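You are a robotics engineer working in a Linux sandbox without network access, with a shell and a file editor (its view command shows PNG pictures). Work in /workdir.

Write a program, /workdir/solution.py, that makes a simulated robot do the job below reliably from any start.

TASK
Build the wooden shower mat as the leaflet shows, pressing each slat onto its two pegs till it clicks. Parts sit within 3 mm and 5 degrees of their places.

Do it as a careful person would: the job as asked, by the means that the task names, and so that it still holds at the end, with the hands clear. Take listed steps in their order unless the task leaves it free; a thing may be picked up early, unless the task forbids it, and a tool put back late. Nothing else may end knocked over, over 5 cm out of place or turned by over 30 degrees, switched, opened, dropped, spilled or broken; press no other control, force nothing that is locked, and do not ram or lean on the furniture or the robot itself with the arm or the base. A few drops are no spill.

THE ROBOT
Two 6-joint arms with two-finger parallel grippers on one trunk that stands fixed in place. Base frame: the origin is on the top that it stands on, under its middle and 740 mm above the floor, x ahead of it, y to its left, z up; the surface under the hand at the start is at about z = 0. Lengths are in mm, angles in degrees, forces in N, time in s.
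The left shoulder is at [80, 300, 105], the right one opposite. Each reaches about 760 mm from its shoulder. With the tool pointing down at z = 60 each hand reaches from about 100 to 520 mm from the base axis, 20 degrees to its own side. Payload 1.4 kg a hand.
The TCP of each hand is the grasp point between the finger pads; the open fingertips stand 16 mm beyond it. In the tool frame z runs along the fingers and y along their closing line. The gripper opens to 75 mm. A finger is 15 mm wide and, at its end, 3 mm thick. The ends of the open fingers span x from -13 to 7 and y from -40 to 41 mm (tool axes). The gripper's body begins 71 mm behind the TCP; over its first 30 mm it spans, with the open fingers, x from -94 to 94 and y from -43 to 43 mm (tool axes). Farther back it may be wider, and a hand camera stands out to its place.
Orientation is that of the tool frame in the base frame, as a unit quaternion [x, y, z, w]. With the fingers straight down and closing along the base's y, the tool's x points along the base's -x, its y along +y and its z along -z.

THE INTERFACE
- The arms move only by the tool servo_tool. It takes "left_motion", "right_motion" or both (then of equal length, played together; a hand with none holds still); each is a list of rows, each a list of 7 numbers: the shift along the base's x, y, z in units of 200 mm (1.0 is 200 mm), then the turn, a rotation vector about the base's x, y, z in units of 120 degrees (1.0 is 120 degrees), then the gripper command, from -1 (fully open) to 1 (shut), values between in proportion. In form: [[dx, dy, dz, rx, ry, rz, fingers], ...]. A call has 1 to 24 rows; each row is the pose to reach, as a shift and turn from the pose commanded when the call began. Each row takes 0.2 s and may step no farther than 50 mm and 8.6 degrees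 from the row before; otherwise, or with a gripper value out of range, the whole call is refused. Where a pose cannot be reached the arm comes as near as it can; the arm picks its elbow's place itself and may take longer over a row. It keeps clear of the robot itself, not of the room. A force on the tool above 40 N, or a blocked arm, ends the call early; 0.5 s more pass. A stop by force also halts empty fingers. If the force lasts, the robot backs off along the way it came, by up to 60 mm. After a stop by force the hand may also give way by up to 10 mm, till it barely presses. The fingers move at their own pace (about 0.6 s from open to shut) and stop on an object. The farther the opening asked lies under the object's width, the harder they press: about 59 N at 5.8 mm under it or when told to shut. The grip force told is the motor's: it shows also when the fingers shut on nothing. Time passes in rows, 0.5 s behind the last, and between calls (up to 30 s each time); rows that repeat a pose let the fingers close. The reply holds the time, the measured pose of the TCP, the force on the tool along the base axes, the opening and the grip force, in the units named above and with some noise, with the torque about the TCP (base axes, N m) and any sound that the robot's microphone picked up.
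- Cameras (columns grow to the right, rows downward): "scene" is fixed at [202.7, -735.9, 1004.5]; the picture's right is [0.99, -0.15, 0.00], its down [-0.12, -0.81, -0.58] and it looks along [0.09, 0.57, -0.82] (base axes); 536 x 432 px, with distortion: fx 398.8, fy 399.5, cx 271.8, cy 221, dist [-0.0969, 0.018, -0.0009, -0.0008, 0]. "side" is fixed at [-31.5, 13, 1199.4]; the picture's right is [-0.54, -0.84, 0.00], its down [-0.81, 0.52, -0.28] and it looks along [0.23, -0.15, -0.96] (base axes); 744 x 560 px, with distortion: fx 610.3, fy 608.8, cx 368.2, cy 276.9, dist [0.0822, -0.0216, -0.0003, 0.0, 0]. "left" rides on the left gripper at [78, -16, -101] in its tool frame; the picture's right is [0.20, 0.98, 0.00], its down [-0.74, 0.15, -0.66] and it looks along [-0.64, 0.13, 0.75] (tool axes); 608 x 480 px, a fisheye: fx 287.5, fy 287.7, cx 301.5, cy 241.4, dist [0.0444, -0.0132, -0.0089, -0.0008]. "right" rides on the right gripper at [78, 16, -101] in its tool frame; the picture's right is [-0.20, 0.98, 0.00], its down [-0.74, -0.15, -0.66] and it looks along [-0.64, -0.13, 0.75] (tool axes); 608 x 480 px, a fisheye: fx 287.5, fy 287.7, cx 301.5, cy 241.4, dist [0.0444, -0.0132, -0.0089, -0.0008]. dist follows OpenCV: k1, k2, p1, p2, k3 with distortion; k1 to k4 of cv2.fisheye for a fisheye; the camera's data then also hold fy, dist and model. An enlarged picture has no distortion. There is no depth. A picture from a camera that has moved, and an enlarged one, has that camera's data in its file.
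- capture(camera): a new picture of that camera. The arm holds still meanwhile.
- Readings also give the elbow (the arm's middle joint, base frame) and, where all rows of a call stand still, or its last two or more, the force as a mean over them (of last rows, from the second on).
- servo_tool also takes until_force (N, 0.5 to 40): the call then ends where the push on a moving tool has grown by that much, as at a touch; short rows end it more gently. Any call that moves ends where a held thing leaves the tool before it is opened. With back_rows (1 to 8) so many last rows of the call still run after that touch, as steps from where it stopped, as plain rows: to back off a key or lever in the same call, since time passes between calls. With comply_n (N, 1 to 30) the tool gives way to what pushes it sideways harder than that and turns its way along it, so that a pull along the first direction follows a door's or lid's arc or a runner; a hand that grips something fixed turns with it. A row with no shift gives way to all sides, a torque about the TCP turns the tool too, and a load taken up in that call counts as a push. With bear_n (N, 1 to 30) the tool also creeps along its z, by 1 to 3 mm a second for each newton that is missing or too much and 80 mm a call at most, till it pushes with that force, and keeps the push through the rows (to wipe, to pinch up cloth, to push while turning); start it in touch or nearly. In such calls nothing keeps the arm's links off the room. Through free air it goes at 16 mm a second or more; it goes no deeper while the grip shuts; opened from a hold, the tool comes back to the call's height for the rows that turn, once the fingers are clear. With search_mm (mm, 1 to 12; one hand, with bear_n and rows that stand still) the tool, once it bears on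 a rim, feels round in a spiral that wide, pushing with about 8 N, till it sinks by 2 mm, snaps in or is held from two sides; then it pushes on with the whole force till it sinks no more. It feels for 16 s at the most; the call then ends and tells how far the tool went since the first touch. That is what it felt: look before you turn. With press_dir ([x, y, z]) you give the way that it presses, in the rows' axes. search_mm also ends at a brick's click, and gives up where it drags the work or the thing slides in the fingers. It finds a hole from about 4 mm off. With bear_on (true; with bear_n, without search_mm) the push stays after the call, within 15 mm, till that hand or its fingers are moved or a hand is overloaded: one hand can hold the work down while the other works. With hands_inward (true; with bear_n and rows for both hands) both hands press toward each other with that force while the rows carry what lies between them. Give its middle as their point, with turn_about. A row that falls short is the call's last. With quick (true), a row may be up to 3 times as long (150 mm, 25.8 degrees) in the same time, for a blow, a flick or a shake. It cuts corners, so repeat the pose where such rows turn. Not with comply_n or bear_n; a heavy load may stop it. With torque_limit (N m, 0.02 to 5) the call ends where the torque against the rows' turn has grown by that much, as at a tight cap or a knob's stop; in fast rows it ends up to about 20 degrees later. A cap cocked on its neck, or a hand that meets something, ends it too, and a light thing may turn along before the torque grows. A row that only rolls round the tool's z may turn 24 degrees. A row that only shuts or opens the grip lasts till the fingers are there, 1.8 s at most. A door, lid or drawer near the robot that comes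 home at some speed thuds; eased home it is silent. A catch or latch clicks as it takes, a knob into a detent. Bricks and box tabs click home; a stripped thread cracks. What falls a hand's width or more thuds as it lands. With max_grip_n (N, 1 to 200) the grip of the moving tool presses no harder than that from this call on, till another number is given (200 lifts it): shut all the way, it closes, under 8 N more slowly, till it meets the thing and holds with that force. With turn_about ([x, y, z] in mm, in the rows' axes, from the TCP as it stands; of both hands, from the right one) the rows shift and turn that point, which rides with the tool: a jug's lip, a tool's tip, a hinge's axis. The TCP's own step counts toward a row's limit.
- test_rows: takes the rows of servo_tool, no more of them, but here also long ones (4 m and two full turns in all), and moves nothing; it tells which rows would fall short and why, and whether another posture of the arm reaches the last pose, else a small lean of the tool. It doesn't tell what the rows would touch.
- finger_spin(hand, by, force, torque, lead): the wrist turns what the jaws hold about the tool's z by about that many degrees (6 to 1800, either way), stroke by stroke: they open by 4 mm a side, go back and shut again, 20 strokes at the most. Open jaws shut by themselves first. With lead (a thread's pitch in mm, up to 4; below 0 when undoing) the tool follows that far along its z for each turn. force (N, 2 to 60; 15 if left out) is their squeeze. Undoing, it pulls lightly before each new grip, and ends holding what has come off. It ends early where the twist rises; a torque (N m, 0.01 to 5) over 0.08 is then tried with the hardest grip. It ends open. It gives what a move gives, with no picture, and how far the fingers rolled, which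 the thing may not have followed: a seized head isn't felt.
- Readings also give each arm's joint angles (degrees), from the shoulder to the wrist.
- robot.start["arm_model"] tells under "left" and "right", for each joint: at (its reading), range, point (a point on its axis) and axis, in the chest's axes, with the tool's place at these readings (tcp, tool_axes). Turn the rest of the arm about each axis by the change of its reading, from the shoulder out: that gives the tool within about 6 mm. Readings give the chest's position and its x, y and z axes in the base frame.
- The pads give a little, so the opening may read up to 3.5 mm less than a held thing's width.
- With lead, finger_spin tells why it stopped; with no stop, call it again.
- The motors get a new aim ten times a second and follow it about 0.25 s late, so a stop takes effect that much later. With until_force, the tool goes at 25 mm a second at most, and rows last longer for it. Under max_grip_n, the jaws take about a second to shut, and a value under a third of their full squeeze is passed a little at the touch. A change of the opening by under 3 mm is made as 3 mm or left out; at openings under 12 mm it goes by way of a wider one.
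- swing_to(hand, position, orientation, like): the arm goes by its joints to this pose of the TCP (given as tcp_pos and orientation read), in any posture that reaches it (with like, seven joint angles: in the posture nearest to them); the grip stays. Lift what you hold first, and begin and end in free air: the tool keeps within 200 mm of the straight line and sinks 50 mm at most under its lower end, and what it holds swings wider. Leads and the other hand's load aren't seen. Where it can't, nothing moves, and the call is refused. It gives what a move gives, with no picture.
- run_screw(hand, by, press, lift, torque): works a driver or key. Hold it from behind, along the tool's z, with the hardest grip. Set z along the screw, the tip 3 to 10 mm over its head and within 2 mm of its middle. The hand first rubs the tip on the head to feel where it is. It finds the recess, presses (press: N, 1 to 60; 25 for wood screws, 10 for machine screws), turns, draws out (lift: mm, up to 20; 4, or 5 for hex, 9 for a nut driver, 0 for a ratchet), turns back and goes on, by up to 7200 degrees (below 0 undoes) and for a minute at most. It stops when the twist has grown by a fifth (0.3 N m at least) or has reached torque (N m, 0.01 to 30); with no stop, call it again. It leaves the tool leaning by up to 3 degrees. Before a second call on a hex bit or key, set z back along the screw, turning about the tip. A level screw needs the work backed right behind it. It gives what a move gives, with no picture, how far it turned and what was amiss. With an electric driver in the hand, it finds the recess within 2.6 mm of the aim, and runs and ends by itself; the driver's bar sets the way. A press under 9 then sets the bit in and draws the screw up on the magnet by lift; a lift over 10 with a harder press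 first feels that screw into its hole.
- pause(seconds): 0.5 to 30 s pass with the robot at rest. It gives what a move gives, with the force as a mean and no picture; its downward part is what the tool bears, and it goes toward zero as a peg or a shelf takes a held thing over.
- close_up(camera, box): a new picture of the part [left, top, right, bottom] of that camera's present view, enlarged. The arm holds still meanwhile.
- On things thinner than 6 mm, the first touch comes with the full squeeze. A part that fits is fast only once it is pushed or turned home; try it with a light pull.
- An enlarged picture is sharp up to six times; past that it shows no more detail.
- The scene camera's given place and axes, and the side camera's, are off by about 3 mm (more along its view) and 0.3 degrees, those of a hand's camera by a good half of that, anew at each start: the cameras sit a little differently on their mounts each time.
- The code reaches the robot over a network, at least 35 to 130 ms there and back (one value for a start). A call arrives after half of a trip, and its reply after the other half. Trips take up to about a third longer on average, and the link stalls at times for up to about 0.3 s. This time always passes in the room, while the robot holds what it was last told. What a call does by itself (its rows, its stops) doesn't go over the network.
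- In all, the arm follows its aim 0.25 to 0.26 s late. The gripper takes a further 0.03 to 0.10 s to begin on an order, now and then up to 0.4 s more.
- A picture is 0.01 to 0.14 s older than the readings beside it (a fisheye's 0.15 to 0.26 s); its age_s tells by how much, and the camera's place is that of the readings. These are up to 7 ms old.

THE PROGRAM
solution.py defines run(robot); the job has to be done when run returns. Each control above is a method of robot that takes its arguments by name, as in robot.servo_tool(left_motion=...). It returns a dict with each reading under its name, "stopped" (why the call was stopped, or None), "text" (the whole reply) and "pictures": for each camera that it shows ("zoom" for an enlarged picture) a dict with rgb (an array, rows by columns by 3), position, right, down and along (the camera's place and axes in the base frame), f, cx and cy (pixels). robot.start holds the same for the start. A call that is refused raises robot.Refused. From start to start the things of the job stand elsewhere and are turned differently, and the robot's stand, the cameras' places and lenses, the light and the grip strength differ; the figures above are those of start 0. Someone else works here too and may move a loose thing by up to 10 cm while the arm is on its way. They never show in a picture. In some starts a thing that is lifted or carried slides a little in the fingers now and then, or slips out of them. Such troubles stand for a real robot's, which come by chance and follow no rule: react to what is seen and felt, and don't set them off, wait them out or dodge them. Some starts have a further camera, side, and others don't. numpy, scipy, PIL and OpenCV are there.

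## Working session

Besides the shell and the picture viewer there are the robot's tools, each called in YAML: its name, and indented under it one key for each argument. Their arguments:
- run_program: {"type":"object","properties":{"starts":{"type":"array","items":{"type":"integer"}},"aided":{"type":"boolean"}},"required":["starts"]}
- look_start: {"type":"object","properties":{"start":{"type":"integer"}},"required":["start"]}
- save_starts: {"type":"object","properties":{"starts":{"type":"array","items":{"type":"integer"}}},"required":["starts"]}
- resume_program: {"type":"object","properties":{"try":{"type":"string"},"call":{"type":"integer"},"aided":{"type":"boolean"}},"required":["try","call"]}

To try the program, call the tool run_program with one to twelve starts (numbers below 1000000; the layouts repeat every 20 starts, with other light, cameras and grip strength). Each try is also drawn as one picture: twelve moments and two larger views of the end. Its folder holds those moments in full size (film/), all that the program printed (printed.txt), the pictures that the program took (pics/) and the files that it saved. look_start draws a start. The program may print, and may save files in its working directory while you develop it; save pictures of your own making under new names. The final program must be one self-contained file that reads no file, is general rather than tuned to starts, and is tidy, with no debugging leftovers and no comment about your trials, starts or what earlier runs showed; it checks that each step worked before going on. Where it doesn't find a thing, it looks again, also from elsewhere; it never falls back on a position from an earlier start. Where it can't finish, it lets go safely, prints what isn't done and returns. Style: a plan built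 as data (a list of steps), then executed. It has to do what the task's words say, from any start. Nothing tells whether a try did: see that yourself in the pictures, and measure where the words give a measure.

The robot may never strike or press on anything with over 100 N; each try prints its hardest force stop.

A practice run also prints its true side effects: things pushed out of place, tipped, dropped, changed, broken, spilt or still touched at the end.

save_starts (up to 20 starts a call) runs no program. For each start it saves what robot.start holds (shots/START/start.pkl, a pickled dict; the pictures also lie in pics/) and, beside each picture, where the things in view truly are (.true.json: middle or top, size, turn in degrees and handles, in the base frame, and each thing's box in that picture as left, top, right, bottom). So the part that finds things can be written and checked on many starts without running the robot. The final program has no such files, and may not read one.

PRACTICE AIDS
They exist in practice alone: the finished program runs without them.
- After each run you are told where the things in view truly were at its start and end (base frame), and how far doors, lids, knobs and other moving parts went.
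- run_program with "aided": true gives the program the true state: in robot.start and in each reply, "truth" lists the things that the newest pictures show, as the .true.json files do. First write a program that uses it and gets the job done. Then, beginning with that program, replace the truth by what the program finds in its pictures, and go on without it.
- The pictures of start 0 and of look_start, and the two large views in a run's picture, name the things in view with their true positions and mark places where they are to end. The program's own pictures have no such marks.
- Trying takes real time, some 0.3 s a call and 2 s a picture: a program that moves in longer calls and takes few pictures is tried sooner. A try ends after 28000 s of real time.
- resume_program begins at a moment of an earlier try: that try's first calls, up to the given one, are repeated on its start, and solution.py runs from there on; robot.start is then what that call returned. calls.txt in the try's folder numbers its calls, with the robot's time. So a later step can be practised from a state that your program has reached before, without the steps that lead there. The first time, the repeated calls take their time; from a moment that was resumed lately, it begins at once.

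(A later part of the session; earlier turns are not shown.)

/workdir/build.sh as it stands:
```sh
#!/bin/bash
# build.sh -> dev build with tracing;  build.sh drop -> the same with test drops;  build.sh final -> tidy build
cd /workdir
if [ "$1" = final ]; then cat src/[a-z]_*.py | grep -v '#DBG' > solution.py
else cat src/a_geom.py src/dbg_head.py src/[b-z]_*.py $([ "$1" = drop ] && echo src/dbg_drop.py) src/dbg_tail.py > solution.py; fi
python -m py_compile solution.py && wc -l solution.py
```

run_program:
  starts: [200,202,205,206,209,210,211,212,215,217,218,235]

```text
start 200: the program ran to its end; ended at 1013 s after 592 calls; force stops 0; side effects: none; picture: runs/017_start200/film.png
truly, at the start (base frame, mm): cream slat middle [252.0, 167.0, 20.0], turned -14.0 degrees; cream slat middle [290.0, -336.0, 20.0], turned 0.0 degrees; cream slat middle [460.0, 378.0, 20.0], turned 31.0 degrees; cream slat middle [453.0, -260.0, 20.0], turned 0.0 degrees; orange slat middle [248.0, 352.0, 20.0], turned -131.0 degrees; orange slat middle [220.0, -240.0, 20.0], turned 171.0 degrees; orange slat middle [498.0, 277.0, 20.0], turned -178.0 degrees; orange slat middle [519.0, -506.0, 14.0], turned 30.0 degrees; brown slat middle [290.0, 246.0, 20.0], turned 0.0 degrees; brown slat middle [213.0, -481.0, 18.0], turned 173.0 degrees; brown slat middle [453.0, 170.0, 20.0], turned 0.0 degrees; brown slat middle [429.0, -370.0, 20.0], turned -105.0 degrees; drainage grid middle [370.0, -45.0, 20.0], turned -90.0 degrees; shower mat kit board middle [370.0, -45.0, 10.0], turned -90.0 degrees; leaflet middle [642.0, -65.0, 133.0], turned -90.0 degrees
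truly, at the end (base frame, mm): cream slat middle [343.0, 31.0, 27.0], turned -90.0 degrees; cream slat middle [294.0, -71.0, 27.0], turned 0.0 degrees; cream slat middle [445.0, -19.0, 27.0], turned 0.0 degrees; cream slat middle [396.0, -121.0, 27.0], turned 90.0 degrees; orange slat middle [293.0, 31.0, 27.0], turned 90.0 degrees; orange slat middle [446.0, -121.0, 27.0], turned 90.0 degrees; orange slat middle [445.0, 31.0, 27.0], turned -180.0 degrees; orange slat middle [294.0, -121.0, 27.0], turned 0.0 degrees; brown slat middle [243.0, 31.0, 27.0], turned -90.0 degrees; brown slat middle [212.0, -495.0, 20.0], turned 174.0 degrees; brown slat middle [445.0, 81.0, 27.0], turned 0.0 degrees; brown slat middle [294.0, -171.0, 27.0], turned 180.0 degrees; tape strip middle [439.0, 810.0, 97.0], its own corners [[417.0, 797.0, 124.0], [438.0, 785.0, 124.0], [460.0, 822.0, 69.0], [439.0, 834.0, 69.0]], 73% lying open
cream slat, far right: stopped in row 5 (right hand): the held thing left the tool; the commanded pose is now the measured one
brown slat, far right: the slat was lost from sight
brown slat, far right: the slat is not where it was seen
brown slat, far right: the slat is not where it was seen
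brown slat, far right: the slat is not where it was seen
brown slat, far right: the slat is not where it was seen
brown slat, far right: the slat is not where it was seen
brown slat, far right: the slat is not where it was seen
brown slat, far right: the slat is not where it was seen
brown slat, far right: the slat is not where it was seen
brown slat, far right: the slat is not where it was seen
Not done: brown slat, far right

start 202: the program ran to its end; ended at 741 s after 462 calls; force stops 0; side effects: none; picture: runs/017_start202/film.png
truly, at the start (base frame, mm): cream slat middle [290.0, 220.0, 20.0], turned 0.0 degrees; cream slat middle [349.0, -392.0, 20.0], turned -80.0 degrees; cream slat middle [515.0, 450.0, 18.0], turned 47.0 degrees; cream slat middle [453.0, -210.0, 20.0], turned 0.0 degrees; orange slat middle [361.0, 417.0, 20.0], turned -9.0 degrees; orange slat middle [290.0, -210.0, 20.0], turned 0.0 degrees; orange slat middle [453.0, 296.0, 20.0], turned 0.0 degrees; orange slat middle [536.0, -405.0, 20.0], turned -174.0 degrees; brown slat middle [214.0, 326.0, 20.0], turned -128.0 degrees; brown slat middle [227.0, -424.0, 20.0], turned 163.0 degrees; brown slat middle [453.0, 220.0, 20.0], turned 0.0 degrees; brown slat middle [453.0, -286.0, 20.0], turned 0.0 degrees; drainage grid middle [370.0, 5.0, 20.0], turned -90.0 degrees; shower mat kit board middle [370.0, 5.0, 10.0], turned -90.0 degrees; leaflet middle [650.0, 45.0, 133.0], turned -90.0 degrees
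truly, at the end (base frame, mm): cream slat middle [343.0, 81.0, 27.0], turned -90.0 degrees; cream slat middle [294.0, -21.0, 27.0], turned 0.0 degrees; cream slat middle [446.0, 31.0, 27.0], turned 0.0 degrees; cream slat middle [396.0, -71.0, 27.0], turned 90.0 degrees; orange slat middle [293.0, 81.0, 27.0], turned -90.0 degrees; orange slat middle [294.0, -71.0, 27.0], turned 0.0 degrees; orange slat middle [445.0, 81.0, 27.0], turned 0.0 degrees; orange slat middle [446.0, -71.0, 27.0], turned -89.0 degrees; brown slat middle [243.0, 81.0, 27.0], turned 90.0 degrees; brown slat middle [294.0, -121.0, 27.0], turned 180.0 degrees; brown slat middle [445.0, 131.0, 27.0], turned 0.0 degrees; brown slat middle [496.0, -71.0, 27.0], turned 90.0 degrees
brown slat, near right: stopped in row 12 (right hand): the held thing left the tool; the commanded pose is now the measured one
All twelve slats clicked home.

start 205: the program ran to its end; ended at 744 s after 416 calls; force stops 0; side effects: none; picture: runs/017_start205/film.png
truly, at the start (base frame, mm): cream slat middle [240.0, 170.0, 20.0], turned 0.0 degrees; cream slat middle [240.0, -336.0, 20.0], turned 0.0 degrees; cream slat middle [395.0, 372.0, 20.0], turned -60.0 degrees; cream slat middle [403.0, -260.0, 20.0], turned 0.0 degrees; orange slat middle [248.0, 388.0, 20.0], turned -121.0 degrees; orange slat middle [240.0, -260.0, 20.0], turned 0.0 degrees; orange slat middle [403.0, 246.0, 20.0], turned 0.0 degrees; orange slat middle [403.0, -412.0, 20.0], turned 0.0 degrees; brown slat middle [240.0, 246.0, 20.0], turned 0.0 degrees; brown slat middle [401.0, -488.0, 16.0], turned -175.0 degrees; brown slat middle [403.0, 170.0, 20.0], turned 0.0 degrees; brown slat middle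 [403.0, -336.0, 20.0], turned 0.0 degrees; drainage grid middle [320.0, -45.0, 20.0], turned -90.0 degrees; shower mat kit board middle [320.0, -45.0, 10.0], turned -90.0 degrees; leaflet middle [594.0, -20.0, 133.0], turned -90.0 degrees
truly, at the end (base frame, mm): cream slat middle [293.0, 32.0, 27.0], turned -90.0 degrees; cream slat middle [243.0, -70.0, 27.0], turned 0.0 degrees; cream slat middle [395.0, -18.0, 27.0], turned 0.0 degrees; cream slat middle [345.0, -120.0, 27.0], turned 90.0 degrees; orange slat middle [395.0, 32.0, 27.0], turned -180.0 degrees; orange slat middle [243.0, -120.0, 27.0], turned 0.0 degrees; orange slat middle [243.0, 32.0, 27.0], turned -90.0 degrees; orange slat middle [395.0, -120.0, 27.0], turned 90.0 degrees; brown slat middle [193.0, 32.0, 27.0], turned -90.0 degrees; brown slat middle [445.0, -120.0, 27.0], turned -90.0 degrees; brown slat middle [395.0, 82.0, 27.0], turned 0.0 degrees; brown slat middle [243.0, -170.0, 27.0], turned 0.0 degrees
orange slat, near left: the slat is not where it was seen
All twelve slats clicked home.

start 206: the program ran to its end; ended at 763 s after 435 calls; force stops 0; side effects: none; picture: runs/017_start206/film.png
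truly, at the start (base frame, mm): cream slat middle [240.0, 170.0, 20.0], turned 0.0 degrees; cream slat middle [240.0, -336.0, 20.0], turned 0.0 degrees; cream slat middle [476.0, 361.0, 20.0], turned -134.0 degrees; cream slat middle [403.0, -260.0, 20.0], turned 0.0 degrees; orange slat middle [251.0, 375.0, 20.0], turned -85.0 degrees; orange slat middle [234.0, -234.0, 20.0], turned -176.0 degrees; orange slat middle [403.0, 246.0, 20.0], turned 0.0 degrees; orange slat middle [450.0, -447.0, 20.0], turned 132.0 degrees; brown slat middle [240.0, 246.0, 20.0], turned 0.0 degrees; brown slat middle [216.0, -481.0, 19.0], turned -31.0 degrees; brown slat middle [403.0, 170.0, 20.0], turned 0.0 degrees; brown slat middle [403.0, -336.0, 20.0], turned 0.0 degrees; drainage grid middle [320.0, -45.0, 20.0], turned -90.0 degrees; shower mat kit board middle [320.0, -45.0, 10.0], turned -90.0 degrees; leaflet middle [590.0, -45.0, 133.0], turned -90.0 degrees
truly, at the end (base frame, mm): cream slat middle [293.0, 32.0, 27.0], turned -90.0 degrees; cream slat middle [243.0, -70.0, 27.0], turned 0.0 degrees; cream slat middle [395.0, -18.0, 27.0], turned -180.0 degrees; cream slat middle [345.0, -120.0, 27.0], turned 90.0 degrees; orange slat middle [243.0, 32.0, 27.0], turned 90.0 degrees; orange slat middle [243.0, -120.0, 27.0], turned -180.0 degrees; orange slat middle [395.0, 32.0, 27.0], turned 0.0 degrees; orange slat middle [395.0, -120.0, 27.0], turned -90.0 degrees; brown slat middle [193.0, 32.0, 27.0], turned -90.0 degrees; brown slat middle [445.0, -120.0, 27.0], turned 90.0 degrees; brown slat middle [395.0, 82.0, 27.0], turned 0.0 degrees; brown slat middle [243.0, -170.0, 27.0], turned 0.0 degrees; tape strip middle [432.0, 785.0, 97.0], its own corners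 [[411.0, 772.0, 124.0], [431.0, 760.0, 124.0], [453.0, 797.0, 69.0], [432.0, 809.0, 69.0]], 72% lying open
orange slat, near left: stopped in row 7 (left hand): the held thing left the tool; the commanded pose is now the measured one
All twelve slats clicked home.

start 209: the program ran to its end; ended at 787 s after 473 calls; force stops 0; side effects: none; picture: runs/017_start209/film.png
truly, at the start (base frame, mm): cream slat middle [457.0, 448.0, 17.0], turned -169.0 degrees; cream slat middle [290.0, -286.0, 20.0], turned 0.0 degrees; cream slat middle [509.0, 369.0, 20.0], turned 174.0 degrees; cream slat middle [453.0, -210.0, 20.0], turned 0.0 degrees; orange slat middle [255.0, 440.0, 19.0], turned 149.0 degrees; orange slat middle [300.0, -195.0, 20.0], turned -178.0 degrees; orange slat middle [453.0, 296.0, 20.0], turned 0.0 degrees; orange slat middle [233.0, -441.0, 15.0], turned -7.0 degrees; brown slat middle [195.0, 251.0, 19.0], turned -166.0 degrees; brown slat middle [385.0, -438.0, 18.0], turned 108.0 degrees; brown slat middle [453.0, 220.0, 20.0], turned 0.0 degrees; brown slat middle [531.0, -308.0, 20.0], turned 40.0 degrees; drainage grid middle [370.0, 5.0, 20.0], turned -90.0 degrees; shower mat kit board middle [370.0, 5.0, 10.0], turned -90.0 degrees; leaflet middle [640.0, 5.0, 133.0], turned -90.0 degrees
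truly, at the end (base frame, mm): cream slat middle [446.0, 32.0, 27.0], turned -180.0 degrees; cream slat middle [294.0, -20.0, 27.0], turned 0.0 degrees; cream slat middle [344.0, 82.0, 27.0], turned 90.0 degrees; cream slat middle [396.0, -70.0, 27.0], turned 90.0 degrees; orange slat middle [446.0, 82.0, 27.0], turned 180.0 degrees; orange slat middle [446.0, -70.0, 27.0], turned -90.0 degrees; orange slat middle [294.0, 82.0, 27.0], turned -90.0 degrees; orange slat middle [294.0, -70.0, 27.0], turned 0.0 degrees; brown slat middle [244.0, 82.0, 27.0], turned -90.0 degrees; brown slat middle [294.0, -120.0, 27.0], turned 180.0 degrees; brown slat middle [445.0, 132.0, 27.0], turned 1.0 degrees; brown slat middle [496.0, -70.0, 27.0], turned 90.0 degrees
brown slat, near left: the slat needs another grip
All twelve slats clicked home.

start 210: the program ran to its end; ended at 709 s after 422 calls; force stops 0; side effects: none; picture: runs/017_start210/film.png
truly, at the start (base frame, mm): cream slat middle [282.0, 96.0, 20.0], turned 3.0 degrees; cream slat middle [251.0, -398.0, 20.0], turned -173.0 degrees; cream slat middle [483.0, 342.0, 19.0], turned -39.0 degrees; cream slat middle [453.0, -310.0, 20.0], turned 0.0 degrees; orange slat middle [305.0, 331.0, 20.0], turned -51.0 degrees; orange slat middle [267.0, -315.0, 20.0], turned -164.0 degrees; orange slat middle [525.0, 200.0, 20.0], turned -6.0 degrees; orange slat middle [509.0, -466.0, 20.0], turned 168.0 degrees; brown slat middle [290.0, 196.0, 20.0], turned 0.0 degrees; brown slat middle [246.0, -534.0, 19.0], turned -36.0 degrees; brown slat middle [453.0, 120.0, 20.0], turned 0.0 degrees; brown slat middle [453.0, -386.0, 20.0], turned 0.0 degrees; drainage grid middle [370.0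, -95.0, 20.0], turned -90.0 degrees; shower mat kit board middle [370.0, -95.0, 10.0], turned -90.0 degrees; leaflet middle [640.0, -95.0, 133.0], turned -90.0 degrees
truly, at the end (base frame, mm): cream slat middle [446.0, -68.0, 27.0], turned 0.0 degrees; cream slat middle [294.0, -121.0, 27.0], turned 180.0 degrees; cream slat middle [344.0, -18.0, 27.0], turned -90.0 degrees; cream slat middle [396.0, -170.0, 27.0], turned 90.0 degrees; orange slat middle [294.0, -19.0, 27.0], turned -90.0 degrees; orange slat middle [294.0, -171.0, 27.0], turned -180.0 degrees; orange slat middle [446.0, -18.0, 27.0], turned 0.0 degrees; orange slat middle [446.0, -170.0, 27.0], turned -90.0 degrees; brown slat middle [244.0, -19.0, 27.0], turned -90.0 degrees; brown slat middle [496.0, -170.0, 27.0], turned 90.0 degrees; brown slat middle [446.0, 32.0, 27.0], turned 1.0 degrees; brown slat middle [294.0, -221.0, 27.0], turned 0.0 degrees; tape strip middle [439.0, 760.0, 97.0], its own corners [[417.0, 747.0, 124.0], [438.0, 735.0, 124.0], [460.0, 772.0, 69.0], [439.0, 784.0, 69.0]], 73% lying open; tape strip middle [482.0, 735.0, 97.0], its own corners [[461.0, 722.0, 124.0], [481.0, 710.0, 124.0], [503.0, 747.0, 69.0], [482.0, 759.0, 69.0]], 72% lying open
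All twelve slats clicked home.

start 211: the program ran to its end; ended at 722 s after 418 calls; force stops 0; side effects: none; picture: runs/017_start211/film.png
truly, at the start (base frame, mm): cream slat middle [274.0, 469.0, 20.0], turned 9.0 degrees; cream slat middle [301.0, -152.0, 20.0], turned 103.0 degrees; cream slat middle [486.0, 528.0, 20.0], turned 80.0 degrees; cream slat middle [453.0, -110.0, 20.0], turned 0.0 degrees; orange slat middle [236.0, 541.0, 17.0], turned 0.0 degrees; orange slat middle [413.0, -366.0, 14.0], turned -25.0 degrees; orange slat middle [453.0, 396.0, 20.0], turned 0.0 degrees; orange slat middle [453.0, -262.0, 20.0], turned 0.0 degrees; brown slat middle [290.0, 396.0, 20.0], turned 0.0 degrees; brown slat middle [278.0, -300.0, 20.0], turned -136.0 degrees; brown slat middle [453.0, 320.0, 20.0], turned 0.0 degrees; brown slat middle [453.0, -186.0, 20.0], turned 0.0 degrees; drainage grid middle [370.0, 105.0, 20.0], turned -90.0 degrees; shower mat kit board middle [370.0, 105.0, 10.0], turned -90.0 degrees; leaflet middle [646.0, 98.0, 133.0], turned -90.0 degrees
truly, at the end (base frame, mm): cream slat middle [343.0, 181.0, 27.0], turned -90.0 degrees; cream slat middle [293.0, 79.0, 27.0], turned 0.0 degrees; cream slat middle [445.0, 131.0, 27.0], turned 0.0 degrees; cream slat middle [395.0, 29.0, 27.0], turned 90.0 degrees; orange slat middle [445.0, 181.0, 27.0], turned 0.0 degrees; orange slat middle [445.0, 29.0, 27.0], turned 90.0 degrees; orange slat middle [293.0, 181.0, 27.0], turned -90.0 degrees; orange slat middle [293.0, 29.0, 27.0], turned 0.0 degrees; brown slat middle [243.0, 181.0, 27.0], turned -90.0 degrees; brown slat middle [293.0, -21.0, 27.0], turned 180.0 degrees; brown slat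 middle [445.0, 231.0, 27.0], turned 0.0 degrees; brown slat middle [495.0, 29.0, 27.0], turned 90.0 degrees
All twelve slats clicked home.

start 212: the program ran to its end; ended at 770 s after 441 calls; force stops 0; side effects: none; picture: runs/017_start212/film.png
truly, at the start (base frame, mm): cream slat middle [240.0, 220.0, 20.0], turned 0.0 degrees; cream slat middle [240.0, -286.0, 20.0], turned 0.0 degrees; cream slat middle [403.0, 372.0, 20.0], turned 0.0 degrees; cream slat middle [403.0, -210.0, 20.0], turned 0.0 degrees; orange slat middle [237.0, 401.0, 20.0], turned -83.0 degrees; orange slat middle [240.0, -210.0, 20.0], turned 0.0 degrees; orange slat middle [403.0, 296.0, 20.0], turned 0.0 degrees; orange slat middle [411.0, -436.0, 18.0], turned 73.0 degrees; brown slat middle [389.0, 444.0, 17.0], turned 0.0 degrees; brown slat middle [288.0, -408.0, 20.0], turned -90.0 degrees; brown slat middle [403.0, 220.0, 20.0], turned 0.0 degrees; brown slat middle [430.0, -297.0, 20.0], turned 1.0 degrees; drainage grid middle [320.0, 5.0, 20.0], turned -90.0 degrees; shower mat kit board middle [320.0, 5.0, 10.0], turned -90.0 degrees; leaflet middle [590.0, 5.0, 133.0], turned -90.0 degrees; new tape roll middle [410.0, -330.0, -244.0], turned -90.0 degrees
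truly, at the end (base frame, mm): cream slat middle [293.0, 81.0, 27.0], turned -90.0 degrees; cream slat middle [243.0, -21.0, 27.0], turned 0.0 degrees; cream slat middle [395.0, 32.0, 27.0], turned 0.0 degrees; cream slat middle [345.0, -70.0, 27.0], turned 90.0 degrees; orange slat middle [243.0, 81.0, 27.0], turned 90.0 degrees; orange slat middle [243.0, -71.0, 27.0], turned 0.0 degrees; orange slat middle [395.0, 82.0, 27.0], turned 0.0 degrees; orange slat middle [395.0, -70.0, 27.0], turned -90.0 degrees; brown slat middle [395.0, 132.0, 27.0], turned 0.0 degrees; brown slat middle [243.0, -121.0, 27.0], turned 0.0 degrees; brown slat middle [193.0, 81.0, 27.0], turned -90.0 degrees; brown slat middle [445.0, -70.0, 27.0], turned 90.0 degrees; tape strip middle [389.0, 860.0, 97.0], its own corners [[367.0, 847.0, 124.0], [388.0, 835.0, 124.0], [410.0, 872.0, 69.0], [389.0, 884.0, 69.0]], 73% lying open; tape strip middle [432.0, 835.0, 97.0], its own corners [[411.0, 822.0, 124.0], [431.0, 810.0, 124.0], [453.0, 847.0, 69.0], [432.0, 859.0, 69.0]], 72% lying open
All twelve slats clicked home.

start 215: the program ran to its end; ended at 896 s after 446 calls; force stops 0; side effects: none; picture: runs/017_start215/film.png
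truly, at the start (base frame, mm): cream slat middle [290.0, 320.0, 20.0], turned 0.0 degrees; cream slat middle [235.0, -180.0, 20.0], turned 13.0 degrees; cream slat middle [522.0, 532.0, 20.0], turned 100.0 degrees; cream slat middle [453.0, -110.0, 20.0], turned 0.0 degrees; orange slat middle [289.0, 501.0, 20.0], turned 46.0 degrees; orange slat middle [290.0, -110.0, 20.0], turned 0.0 degrees; orange slat middle [529.0, 401.0, 20.0], turned 175.0 degrees; orange slat middle [491.0, -260.0, 20.0], turned 163.0 degrees; brown slat middle [290.0, 396.0, 20.0], turned 0.0 degrees; brown slat middle [316.0, -287.0, 20.0], turned 18.0 degrees; brown slat middle [453.0, 320.0, 20.0], turned 0.0 degrees; brown slat middle [453.0, -186.0, 20.0], turned 0.0 degrees; drainage grid middle [370.0, 105.0, 20.0], turned -90.0 degrees; shower mat kit board middle [370.0, 105.0, 10.0], turned -90.0 degrees; leaflet middle [640.0, 105.0, 133.0], turned -90.0 degrees
truly, at the end (base frame, mm): cream slat middle [343.0, 181.0, 27.0], turned -90.0 degrees; cream slat middle [293.0, 79.0, 27.0], turned 0.0 degrees; cream slat middle [445.0, 131.0, 27.0], turned 0.0 degrees; cream slat middle [395.0, 29.0, 27.0], turned 90.0 degrees; orange slat middle [293.0, 181.0, 27.0], turned -90.0 degrees; orange slat middle [293.0, 29.0, 27.0], turned 0.0 degrees; orange slat middle [445.0, 181.0, 27.0], turned -180.0 degrees; orange slat middle [445.0, 29.0, 27.0], turned -90.0 degrees; brown slat middle [243.0, 181.0, 27.0], turned -90.0 degrees; brown slat middle [293.0, -21.0, 27.0], turned 0.0 degrees; brown slat middle [445.0, 231.0, 27.0], turned 0.0 degrees; brown slat middle [495.0, 29.0, 27.0], turned 90.0 degrees
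All twelve slats clicked home.

start 217: the program ran to its end; ended at 1264 s after 574 calls; force stops 0; side effects: none; picture: runs/017_start217/film.png
truly, at the start (base frame, mm): cream slat middle [290.0, 220.0, 20.0], turned 0.0 degrees; cream slat middle [290.0, -286.0, 20.0], turned 0.0 degrees; cream slat middle [489.0, 447.0, 18.0], turned -121.0 degrees; cream slat middle [453.0, -210.0, 20.0], turned 0.0 degrees; orange slat middle [245.0, 448.0, 16.0], turned -174.0 degrees; orange slat middle [290.0, -210.0, 20.0], turned 0.0 degrees; orange slat middle [453.0, 296.0, 20.0], turned 0.0 degrees; orange slat middle [428.0, -414.0, 20.0], turned -72.0 degrees; brown slat middle [286.0, 345.0, 20.0], turned -142.0 degrees; brown slat middle [230.0, -434.0, 19.0], turned 82.0 degrees; brown slat middle [453.0, 220.0, 20.0], turned 0.0 degrees; brown slat middle [453.0, -286.0, 20.0], turned 0.0 degrees; drainage grid middle [370.0, 5.0, 20.0], turned -90.0 degrees; shower mat kit board middle [370.0, 5.0, 10.0], turned -90.0 degrees; leaflet middle [644.0, 17.0, 133.0], turned -91.0 degrees
truly, at the end (base frame, mm): cream slat middle [343.0, 82.0, 27.0], turned -90.0 degrees; cream slat middle [293.0, -20.0, 27.0], turned 0.0 degrees; cream slat middle [445.0, 32.0, 27.0], turned -180.0 degrees; cream slat middle [395.0, -70.0, 27.0], turned 90.0 degrees; orange slat middle [243.0, 460.0, 20.0], turned -179.0 degrees; orange slat middle [293.0, -70.0, 27.0], turned 0.0 degrees; orange slat middle [293.0, 82.0, 27.0], turned -90.0 degrees; orange slat middle [445.0, -70.0, 27.0], turned 90.0 degrees; brown slat middle [286.0, 345.0, 20.0], turned -143.0 degrees; brown slat middle [230.0, -434.0, 19.0], turned 82.0 degrees; brown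 slat middle [453.0, 220.0, 20.0], turned 0.0 degrees; brown slat middle [453.0, -286.0, 20.0], turned 0.0 degrees
orange slat, near left: the slat was lost from sight
orange slat, far left: the slat is not where it was seen
orange slat, far left: the slat is not where it was seen
orange slat, far left: the slat is not where it was seen
orange slat, far left: the slat is not where it was seen
orange slat, far left: the slat is not where it was seen
orange slat, far left: the slat is not where it was seen
orange slat, far left: the slat is not where it was seen
orange slat, far left: the slat is not where it was seen
orange slat, far left: the slat is not where it was seen
orange slat, far left: the slat is not where it was seen
Not done: orange slat, far left; brown slat, far left; brown slat, near left; brown slat, near right; brown slat, far right

start 218: the program ran to its end; ended at 715 s after 418 calls; force stops 0; side effects: none; picture: runs/017_start218/film.png
truly, at the start (base frame, mm): cream slat middle [290.0, 220.0, 20.0], turned 0.0 degrees; cream slat middle [290.0, -286.0, 20.0], turned 0.0 degrees; cream slat middle [413.0, 363.0, 20.0], turned -175.0 degrees; cream slat middle [453.0, -210.0, 20.0], turned 0.0 degrees; orange slat middle [201.0, 403.0, 19.0], turned -176.0 degrees; orange slat middle [475.0, -282.0, 20.0], turned 172.0 degrees; orange slat middle [453.0, 296.0, 20.0], turned 0.0 degrees; orange slat middle [453.0, -362.0, 20.0], turned 0.0 degrees; brown slat middle [290.0, 296.0, 20.0], turned 0.0 degrees; brown slat middle [212.0, -195.0, 20.0], turned 174.0 degrees; brown slat middle [453.0, 220.0, 20.0], turned 0.0 degrees; brown slat middle [407.0, -430.0, 18.0], turned -6.0 degrees; drainage grid middle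 [370.0, 5.0, 20.0], turned -90.0 degrees; shower mat kit board middle [370.0, 5.0, 10.0], turned -90.0 degrees; leaflet middle [643.0, -25.0, 133.0], turned -90.0 degrees
truly, at the end (base frame, mm): cream slat middle [343.0, 81.0, 27.0], turned -90.0 degrees; cream slat middle [293.0, -21.0, 27.0], turned 0.0 degrees; cream slat middle [445.0, 31.0, 27.0], turned -180.0 degrees; cream slat middle [395.0, -71.0, 27.0], turned 90.0 degrees; orange slat middle [293.0, 81.0, 27.0], turned 90.0 degrees; orange slat middle [293.0, -71.0, 27.0], turned 180.0 degrees; orange slat middle [445.0, 81.0, 27.0], turned 1.0 degrees; orange slat middle [445.0, -71.0, 27.0], turned 90.0 degrees; brown slat middle [243.0, 81.0, 27.0], turned -90.0 degrees; brown slat middle [495.0, -71.0, 27.0], turned 90.0 degrees; brown slat middle [445.0, 131.0, 27.0], turned 0.0 degrees; brown slat middle [293.0, -121.0, 27.0], turned 0.0 degrees
brown slat, far left: stopped in row 7 (left hand): the held thing left the tool; the commanded pose is now the measured one
All twelve slats clicked home.

start 235: the program ran to its end; ended at 777 s after 462 calls; force stops 0; side effects: none; picture: runs/017_start235/film.png
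truly, at the start (base frame, mm): cream slat middle [290.0, 320.0, 20.0], turned 0.0 degrees; cream slat middle [235.0, -180.0, 20.0], turned 13.0 degrees; cream slat middle [522.0, 532.0, 20.0], turned 100.0 degrees; cream slat middle [453.0, -110.0, 20.0], turned 0.0 degrees; orange slat middle [289.0, 501.0, 20.0], turned 46.0 degrees; orange slat middle [290.0, -110.0, 20.0], turned 0.0 degrees; orange slat middle [529.0, 401.0, 20.0], turned 175.0 degrees; orange slat middle [491.0, -260.0, 20.0], turned 163.0 degrees; brown slat middle [290.0, 396.0, 20.0], turned 0.0 degrees; brown slat middle [316.0, -287.0, 20.0], turned 18.0 degrees; brown slat middle [453.0, 320.0, 20.0], turned 0.0 degrees; brown slat middle [453.0, -186.0, 20.0], turned 0.0 degrees; drainage grid middle [370.0, 105.0, 20.0], turned -90.0 degrees; shower mat kit board middle [370.0, 105.0, 10.0], turned -90.0 degrees; leaflet middle [640.0, 105.0, 133.0], turned -90.0 degrees
truly, at the end (base frame, mm): cream slat middle [344.0, 181.0, 27.0], turned -90.0 degrees; cream slat middle [294.0, 79.0, 27.0], turned -180.0 degrees; cream slat middle [446.0, 131.0, 27.0], turned 0.0 degrees; cream slat middle [396.0, 29.0, 27.0], turned 91.0 degrees; orange slat middle [294.0, 181.0, 27.0], turned -90.0 degrees; orange slat middle [446.0, 29.0, 27.0], turned 91.0 degrees; orange slat middle [446.0, 181.0, 27.0], turned -179.0 degrees; orange slat middle [294.0, 29.0, 27.0], turned 180.0 degrees; brown slat middle [244.0, 181.0, 27.0], turned -90.0 degrees; brown slat middle [295.0, -21.0, 27.0], turned 0.0 degrees; brown slat middle [445.0, 231.0, 27.0], turned 1.0 degrees; brown slat middle [496.0, 30.0, 27.0], turned 90.0 degrees
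cream slat, far right: stopped in row 6 (right hand): the held thing left the tool; the commanded pose is now the measured one
All twelve slats clicked home.
```

```bash
cd /workdir; cat pic.py; cat replay.py | head -60; ls runs/017_start200/pics | grep png | tr '\n' ' ' | cut -c1-3000
```

```text
"""pic.py run:call ... -> v/a.png (2 columns)"""
import sys; A=sys.argv[1:]; sys.argv=sys.argv[:1]
exec(open('replay.py').read().replace("__name__=='__main__'","False"))
I=[]; logs={}
for a in A:
    r,n=a.split(':'); r=r if '_' in r else sorted(glob.glob(f'runs/*_start{r}'))[-1][5:]
    if r not in logs: logs={r:load(r)}
    im=list(unpack(logs[r][int(n)][2])['pictures'].values())[0]['rgb']
    im=cv2.resize((255*(im/255.)**0.75).astype(np.uint8)[:,:,::-1],(608,480)); cv2.putText(im,a,(5,20),0,0.7,(0,255,255),2); I.append(im)
while len(I)%2: I.append(I[0]*0)
cv2.imwrite('v/a.png',np.vstack([np.hstack(I[i:i+2]) for i in range(0,len(I),2)]))
"""python replay.py RUN [first last]: run the present source on the logged replies; draws fits of calls first..last into v/r/"""
import sys,pickle,glob,os,shutil
for f in ['src/a_geom.py','src/dbg_head.py']+sorted(glob.glob('src/[b-z]_*.py')): exec(compile(open('/workdir/'+f).read(),f,'exec'))
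src=open('/workdir/dev.py').read(); exec(src[src.index('def draw'):src.index('def handviews')])
def unpack(r):
    r=dict(r); r['pictures']={c:dict(p,rgb=cv2.imdecode(p['rgb'],1)) for c,p in r['pictures'].items()}; return r
def load(run):
    f=open(f'/workdir/runs/{run}/log.pkl','rb'); L=[]
    try:
        while True: L.append(pickle.load(f))
    except EOFError: pass
    return L[0] if isinstance(L[0],list) else L
class Refused(Exception): pass
class End(BaseException): pass
class Replay:
    Refused=Refused
    def __init__(s,run,last=10**9): s.log=load(run); s.start=unpack(s.log[0][2]); s.last=last
    def __getattr__(s,n):
        def f(**k):
            _T['n']+=1
            if _T['n']>min(s.last,len(s.log)-1): raise End('end')
            m,_,r=s.log[_T['n']]
            if m!=n: raise End(f'diverged at {_T["n"]}: {n} / {m}')
            if isinstance(r,str): raise Refused(r)
            return unpack(r)
        return f
if __name__=='__main__':
    first,last=(int(a) for a in sys.argv[2:4]) if len(sys.argv)>2 else (10**9,10**9)
    shutil.rmtree('v/r',ignore_errors=True); os.makedirs('v/r')
    def sh(view,fit,tag):
        if _T['n']>=first: cv2.imwrite(f"v/r/{_T['n']}{tag}.png",draw(view,fit))
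    _T['show']=sh; _T['out']=open('v/replay.txt','w')
    try: run(Replay(sys.argv[1],last))
    except End as e: print(e)
000_left.png 000_right.png 000_scene.png 000_side.png 007_zoom.png 008_zoom.png 009_zoom.png 010_zoom.png 011_zoom.png 012_zoom.png 016_left.png 024_right.png 031_left.png 037_left.png 042_left.png 046_left.png 048_left.png 054_left.png 060_left.png 063_left.png 070_left.png 073_left.png 079_left.png 083_left.png 087_left.png 091_left.png 099_left.png 101_left.png 103_left.png 114_left.png 120_right.png 126_right.png 128_right.png 132_right.png 134_right.png 138_right.png 142_right.png 144_right.png 152_right.png 154_right.png 160_right.png 163_right.png 166_right.png 171_right.png 175_right.png 177_right.png 183_right.png 187_right.png 191_right.png 194_right.png 201_right.png 203_right.png 213_right.png 216_right.png 222_right.png 225_right.png 228_right.png 230_right.png 235_right.png 237_right.png 243_right.png 247_right.png 250_right.png 254_right.png 259_right.png 263_right.png 267_right.png 270_right.png 272_right.png 278_right.png 280_right.png 284_right.png 286_right.png 294_right.png 299_left.png 304_left.png 307_left.png 310_left.png 313_left.png 317_left.png 323_left.png 325_left.png 327_left.png 335_left.png 338_left.png 344_left.png 348_left.png 351_left.png 353_left.png 359_left.png 365_left.png 367_left.png 376_left.png 379_left.png 382_left.png 385_left.png 387_left.png 390_left.png 392_left.png 396_left.png 400_left.png 403_left.png 410_left.png 412_left.png 417_left.png 420_left.png 423_left.png 427_left.png 431_left.png 434_left.png 435_left.png 436_left.png 438_left.png 440_left.png 448_left.png 455_right.png 460_right.png 464_right.png 467_right.png 469_right.png 476_right.png 478_right.png 486_right.png 489_right.png 494_right.png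 499_right.png 502_right.png 504_right.png 507_right.png 510_zoom.png 511_zoom.png 512_zoom.png 513_zoom.png 514_zoom.png 515_zoom.png 519_left.png 525_right.png 528_right.png 531_right.png 534_zoom.png 535_zoom.png 536_zoom.png 537_zoom.png 538_zoom.png 539_zoom.png 542_right.png 545_right.png 548_zoom.png 549_zoom.png 550_zoom.png 551_zoom.png 552_zoom.png 553_zoom.png 555_right.png 558_right.png 561_zoom.png 562_zoom.png 563_zoom.png 564_zoom.png 565_zoom.png 566_zoom.png 570_left.png 576_right.png 579_right.png 582_right.png 585_zoom.png 586_zoom.png 587_zoom.png 588_zoom.png 589_zoom.png 590_zoom.png 593_right.png 596_right.png 599_zoom.png 600_zoom.png 601_zoom.png 602_zoom.png 603_zoom.png 604_zoom.png 606_right.png 609_right.png 612_zoom.png 613_zoom.png 614_zoom.png 615_zoom.png 616_zoom.png 617_zoom.png 621_left.png 627_right.png 630_right.png 633_right.png 636_zoom.png 637_zoom.png 638_zoom.png 639_zoom.png 640_zoom.png 641_zoom.png 644_right.png 
```

```bash
cd /workdir && cat > pp.py <<'EOF'
"""pp.py RUN n n n ... -> v/a.png from the run's pics folder"""
import sys,glob,cv2,numpy as np
run=sorted(glob.glob(f'runs/*_start{sys.argv[1]}'))[-1] if '_' not in sys.argv[1] else 'runs/'+sys.argv[1]
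I=[]
for n in sys.argv[2:]:
    f=glob.glob(f'{run}/pics/{int(n):03d}_*.png')[0]; im=cv2.imread(f)
    im=cv2.resize((255*(im/255.)**0.75).astype(np.uint8),(608,480)); cv2.putText(im,f.split('/')[-1],(5,20),0,0.7,(0,255,255),2); I.append(im)
c=2 if len(I)<=4 else 3
while len(I)%c: I.append(I[0]*0)
cv2.imwrite('v/a.png',np.vstack([np.hstack(I[i:i+c]) for i in range(0,len(I),c)]))
EOF
python pp.py 200 494 499 502 504 507 528; sed -n 488,510p runs/017_start200/calls.txt | tr '\n' ';'
```

```text
488 796.1 s close_up;489 796.2 s close_up;490 796.3 s close_up;491 806.4 s servo_tool;492 806.5 s capture;493 809.4 s servo_tool;494 810.6 s servo_tool;495 810.7 s capture;496 816.4 s servo_tool;497 818.0 s servo_tool;498 818.0 s close_up;499 818.1 s close_up;500 818.2 s close_up;501 818.4 s close_up;502 818.5 s close_up;503 818.6 s close_up;504 829.5 s servo_tool;505 829.5 s capture;506 834.2 s servo_tool;507 835.4 s servo_tool;508 835.5 s capture;509 841.9 s servo_tool;510 843.5 s servo_tool;
```

View /workdir/v/a.png

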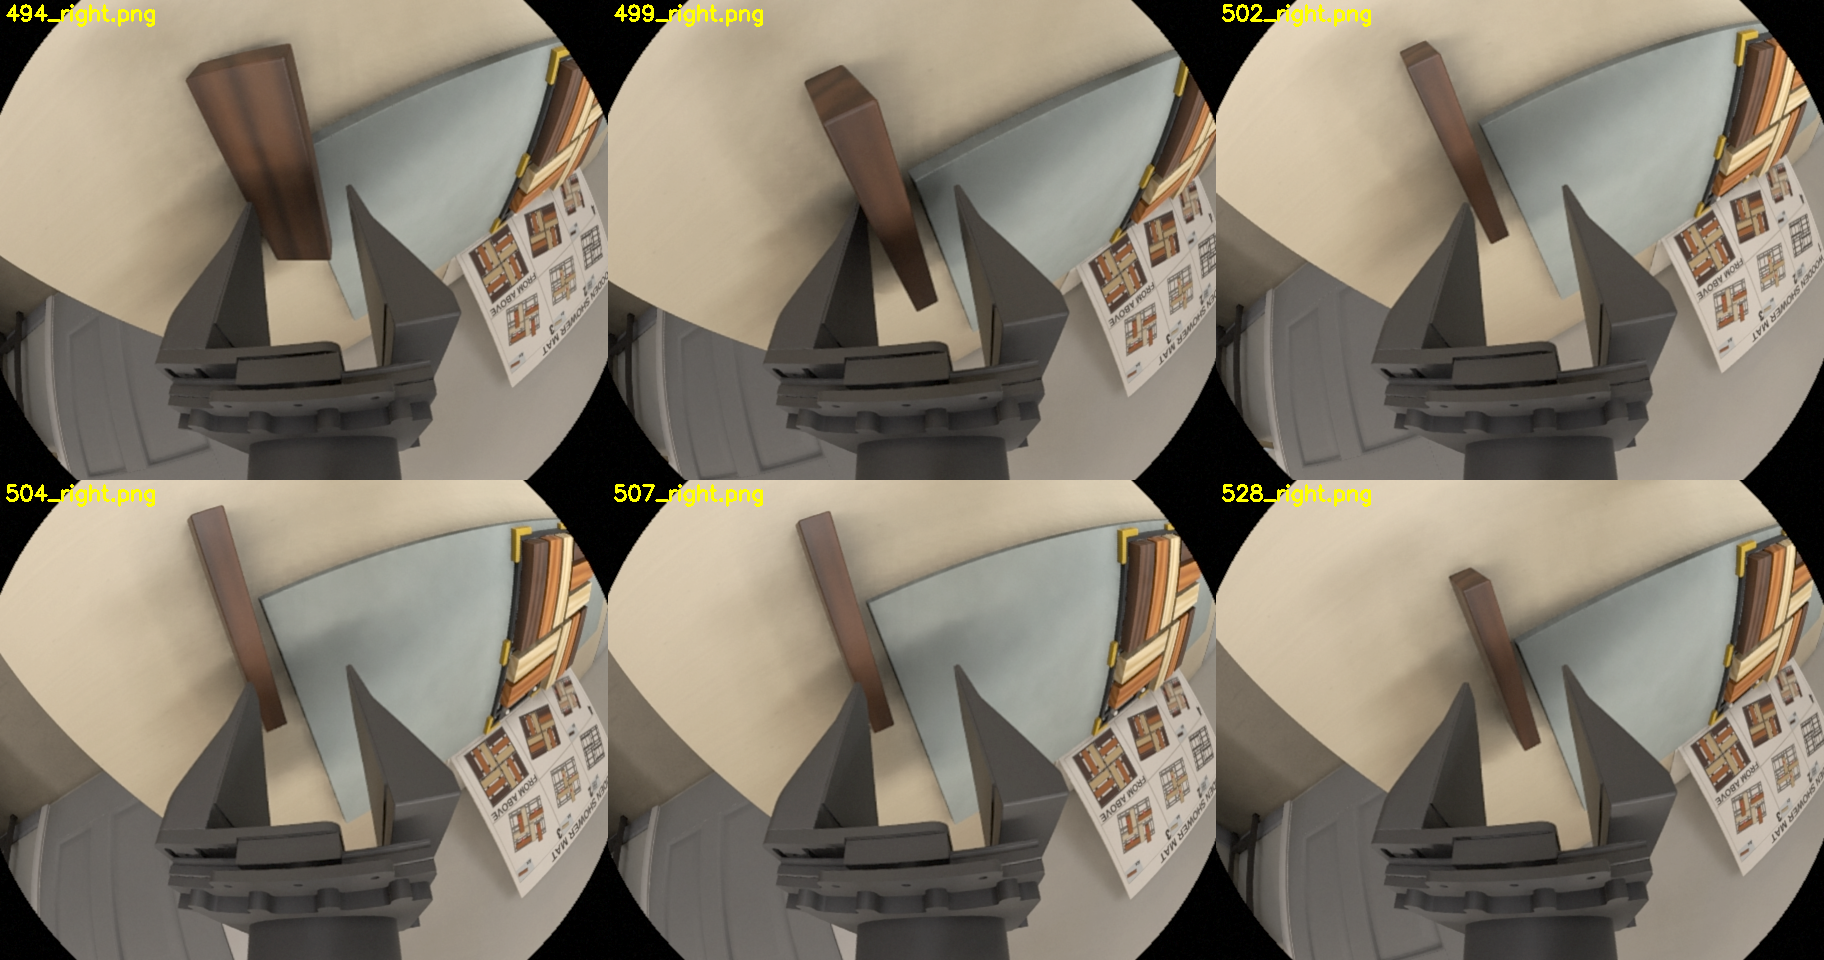

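```bash
cd /workdir && ls runs/017_start217/pics | grep png | tr '\n' ' ' | cut -c700-1900; python pp.py 200 478 486 489 494; cp v/a.png v/b.png
```

```text
202_right.png 206_right.png 213_right.png 216_right.png 219_right.png 225_right.png 228_right.png 234_right.png 238_right.png 241_right.png 243_right.png 247_right.png 249_right.png 257_right.png 263_left.png 267_left.png 271_left.png 275_left.png 277_left.png 282_left.png 285_left.png 289_left.png 292_left.png 299_left.png 302_left.png 304_left.png 311_left.png 315_left.png 318_left.png 321_zoom.png 322_zoom.png 323_zoom.png 324_zoom.png 325_zoom.png 326_zoom.png 330_left.png 336_right.png 342_left.png 344_left.png 346_left.png 349_zoom.png 350_zoom.png 351_zoom.png 352_zoom.png 353_zoom.png 354_zoom.png 358_left.png 364_right.png 369_zoom.png 370_zoom.png 371_zoom.png 372_zoom.png 373_zoom.png 374_zoom.png 377_left.png 383_right.png 389_left.png 391_left.png 394_left.png 397_zoom.png 398_zoom.png 399_zoom.png 400_zoom.png 401_zoom.png 402_zoom.png 406_left.png 412_right.png 417_left.png 419_left.png 423_left.png 426_zoom.png 427_zoom.png 428_zoom.png 429_zoom.png 430_zoom.png 431_zoom.png 434_left.png 441_right.png 446_left.png 448_left.png 450_left.png 453_zoom.png 454_zoom.png 455_zoom.png 456_zoom.png 457_zoom.png 458_zoom.png 462_left.png 468_right.png 472_zoom.png 473_zoom.pn
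```

```bash
cd /workdir && ./build.sh && cat src/dbg_head.py src/dbg_tail.py src/dbg_drop.py
```

```text
1626 solution.py


import pickle, time, os, traceback
np.set_printoptions(precision=1, suppress=True, linewidth=220)
_T = {'n': 0, 'pic': 0, 'out': None, 'show': None, 't0': time.time()}
def PICTURE(): return 'c%d' % _T['n']
def trace(*a):
    if _T['out'] is None: _T['out'] = open('trace.txt', 'w')
    print('%4d' % _T['n'], *a, file=_T['out'], flush=True)
def show(view, fit, tag=''):
    if _T['show']: _T['show'](view, fit, tag)
def extra(reply):
    known = ('clock', 'left', 'right', 'chest')
    return [l for l in reply['text'].split('\n') if not l.startswith(known) or 'short' in l or 'reach' in l] or ''


class Rec:
    def __init__(s, robot):
        s.robot = robot; s.file = open('log.pkl', 'wb'); s.start = robot.start; s.Refused = robot.Refused
        s.put(('start', {}, s.pack(robot.start)))
    def put(s, item): pickle.dump(item, s.file); s.file.flush()
    def pack(s, r):
        r = dict(r); r['pictures'] = {c: dict(p, rgb=cv2.imencode('.png', p['rgb'], [cv2.IMWRITE_PNG_COMPRESSION, 1])[1]) for c, p in r['pictures'].items()}
        return r
    def __getattr__(s, n):
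        def f(**k):
            _T['n'] += 1
            t = time.time()
            try: r = getattr(s.robot, n)(**k)
            except s.Refused as e:
                s.put((n, k, str(e))); raise
            _T[n] = np.add(_T.get(n, 0), (1, time.time() - t))
            s.put((n, k, s.pack(r))); return r
        return f
_run = run
def run(robot):
    robot = Rec(robot)
    trace('cwd', os.getcwd())
    try: _run(robot)
    finally:
        trace('real', round(time.time() - _T['t0']), 'cpu', round(time.process_time()), {k: _T.get(k) for k in ('servo_tool', 'capture', 'close_up')})


_carry, _seat = Job.carry, Job.seat
_rng = np.random.default_rng(int(os.getcwd().split('start')[-1]) if 'start' in os.getcwd() else 0)
_tested = set()
def _seat_with_drop(self, arm, step):
    if step not in _tested:
        _tested.add(step)
        if _rng.random() < 0.4:
            end = placing(arm, self.place(step), arm.held.pose, self.bench)[1]
            goal = arm.posture_for(raised(end @ inverse(arm.held.pose), HOVER))[0]
            f = min(_rng.uniform(0.1, 1.15), 1)
            arm.travel(arm.angles + f * (goal - arm.angles), self.bench.overshoot)
            trace('TESTDROP', round(f, 2), (arm.true_tool() @ arm.held.pose)[:3, 3])
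            arm.held = None; arm.grip(48)
            raise Setback('test drop')
    _seat(self, arm, step)
Job.seat = _seat_with_drop
```

```bash
cd /workdir && python pp.py 217 299 302 304 311 315 318
```

```text
(no output)
```

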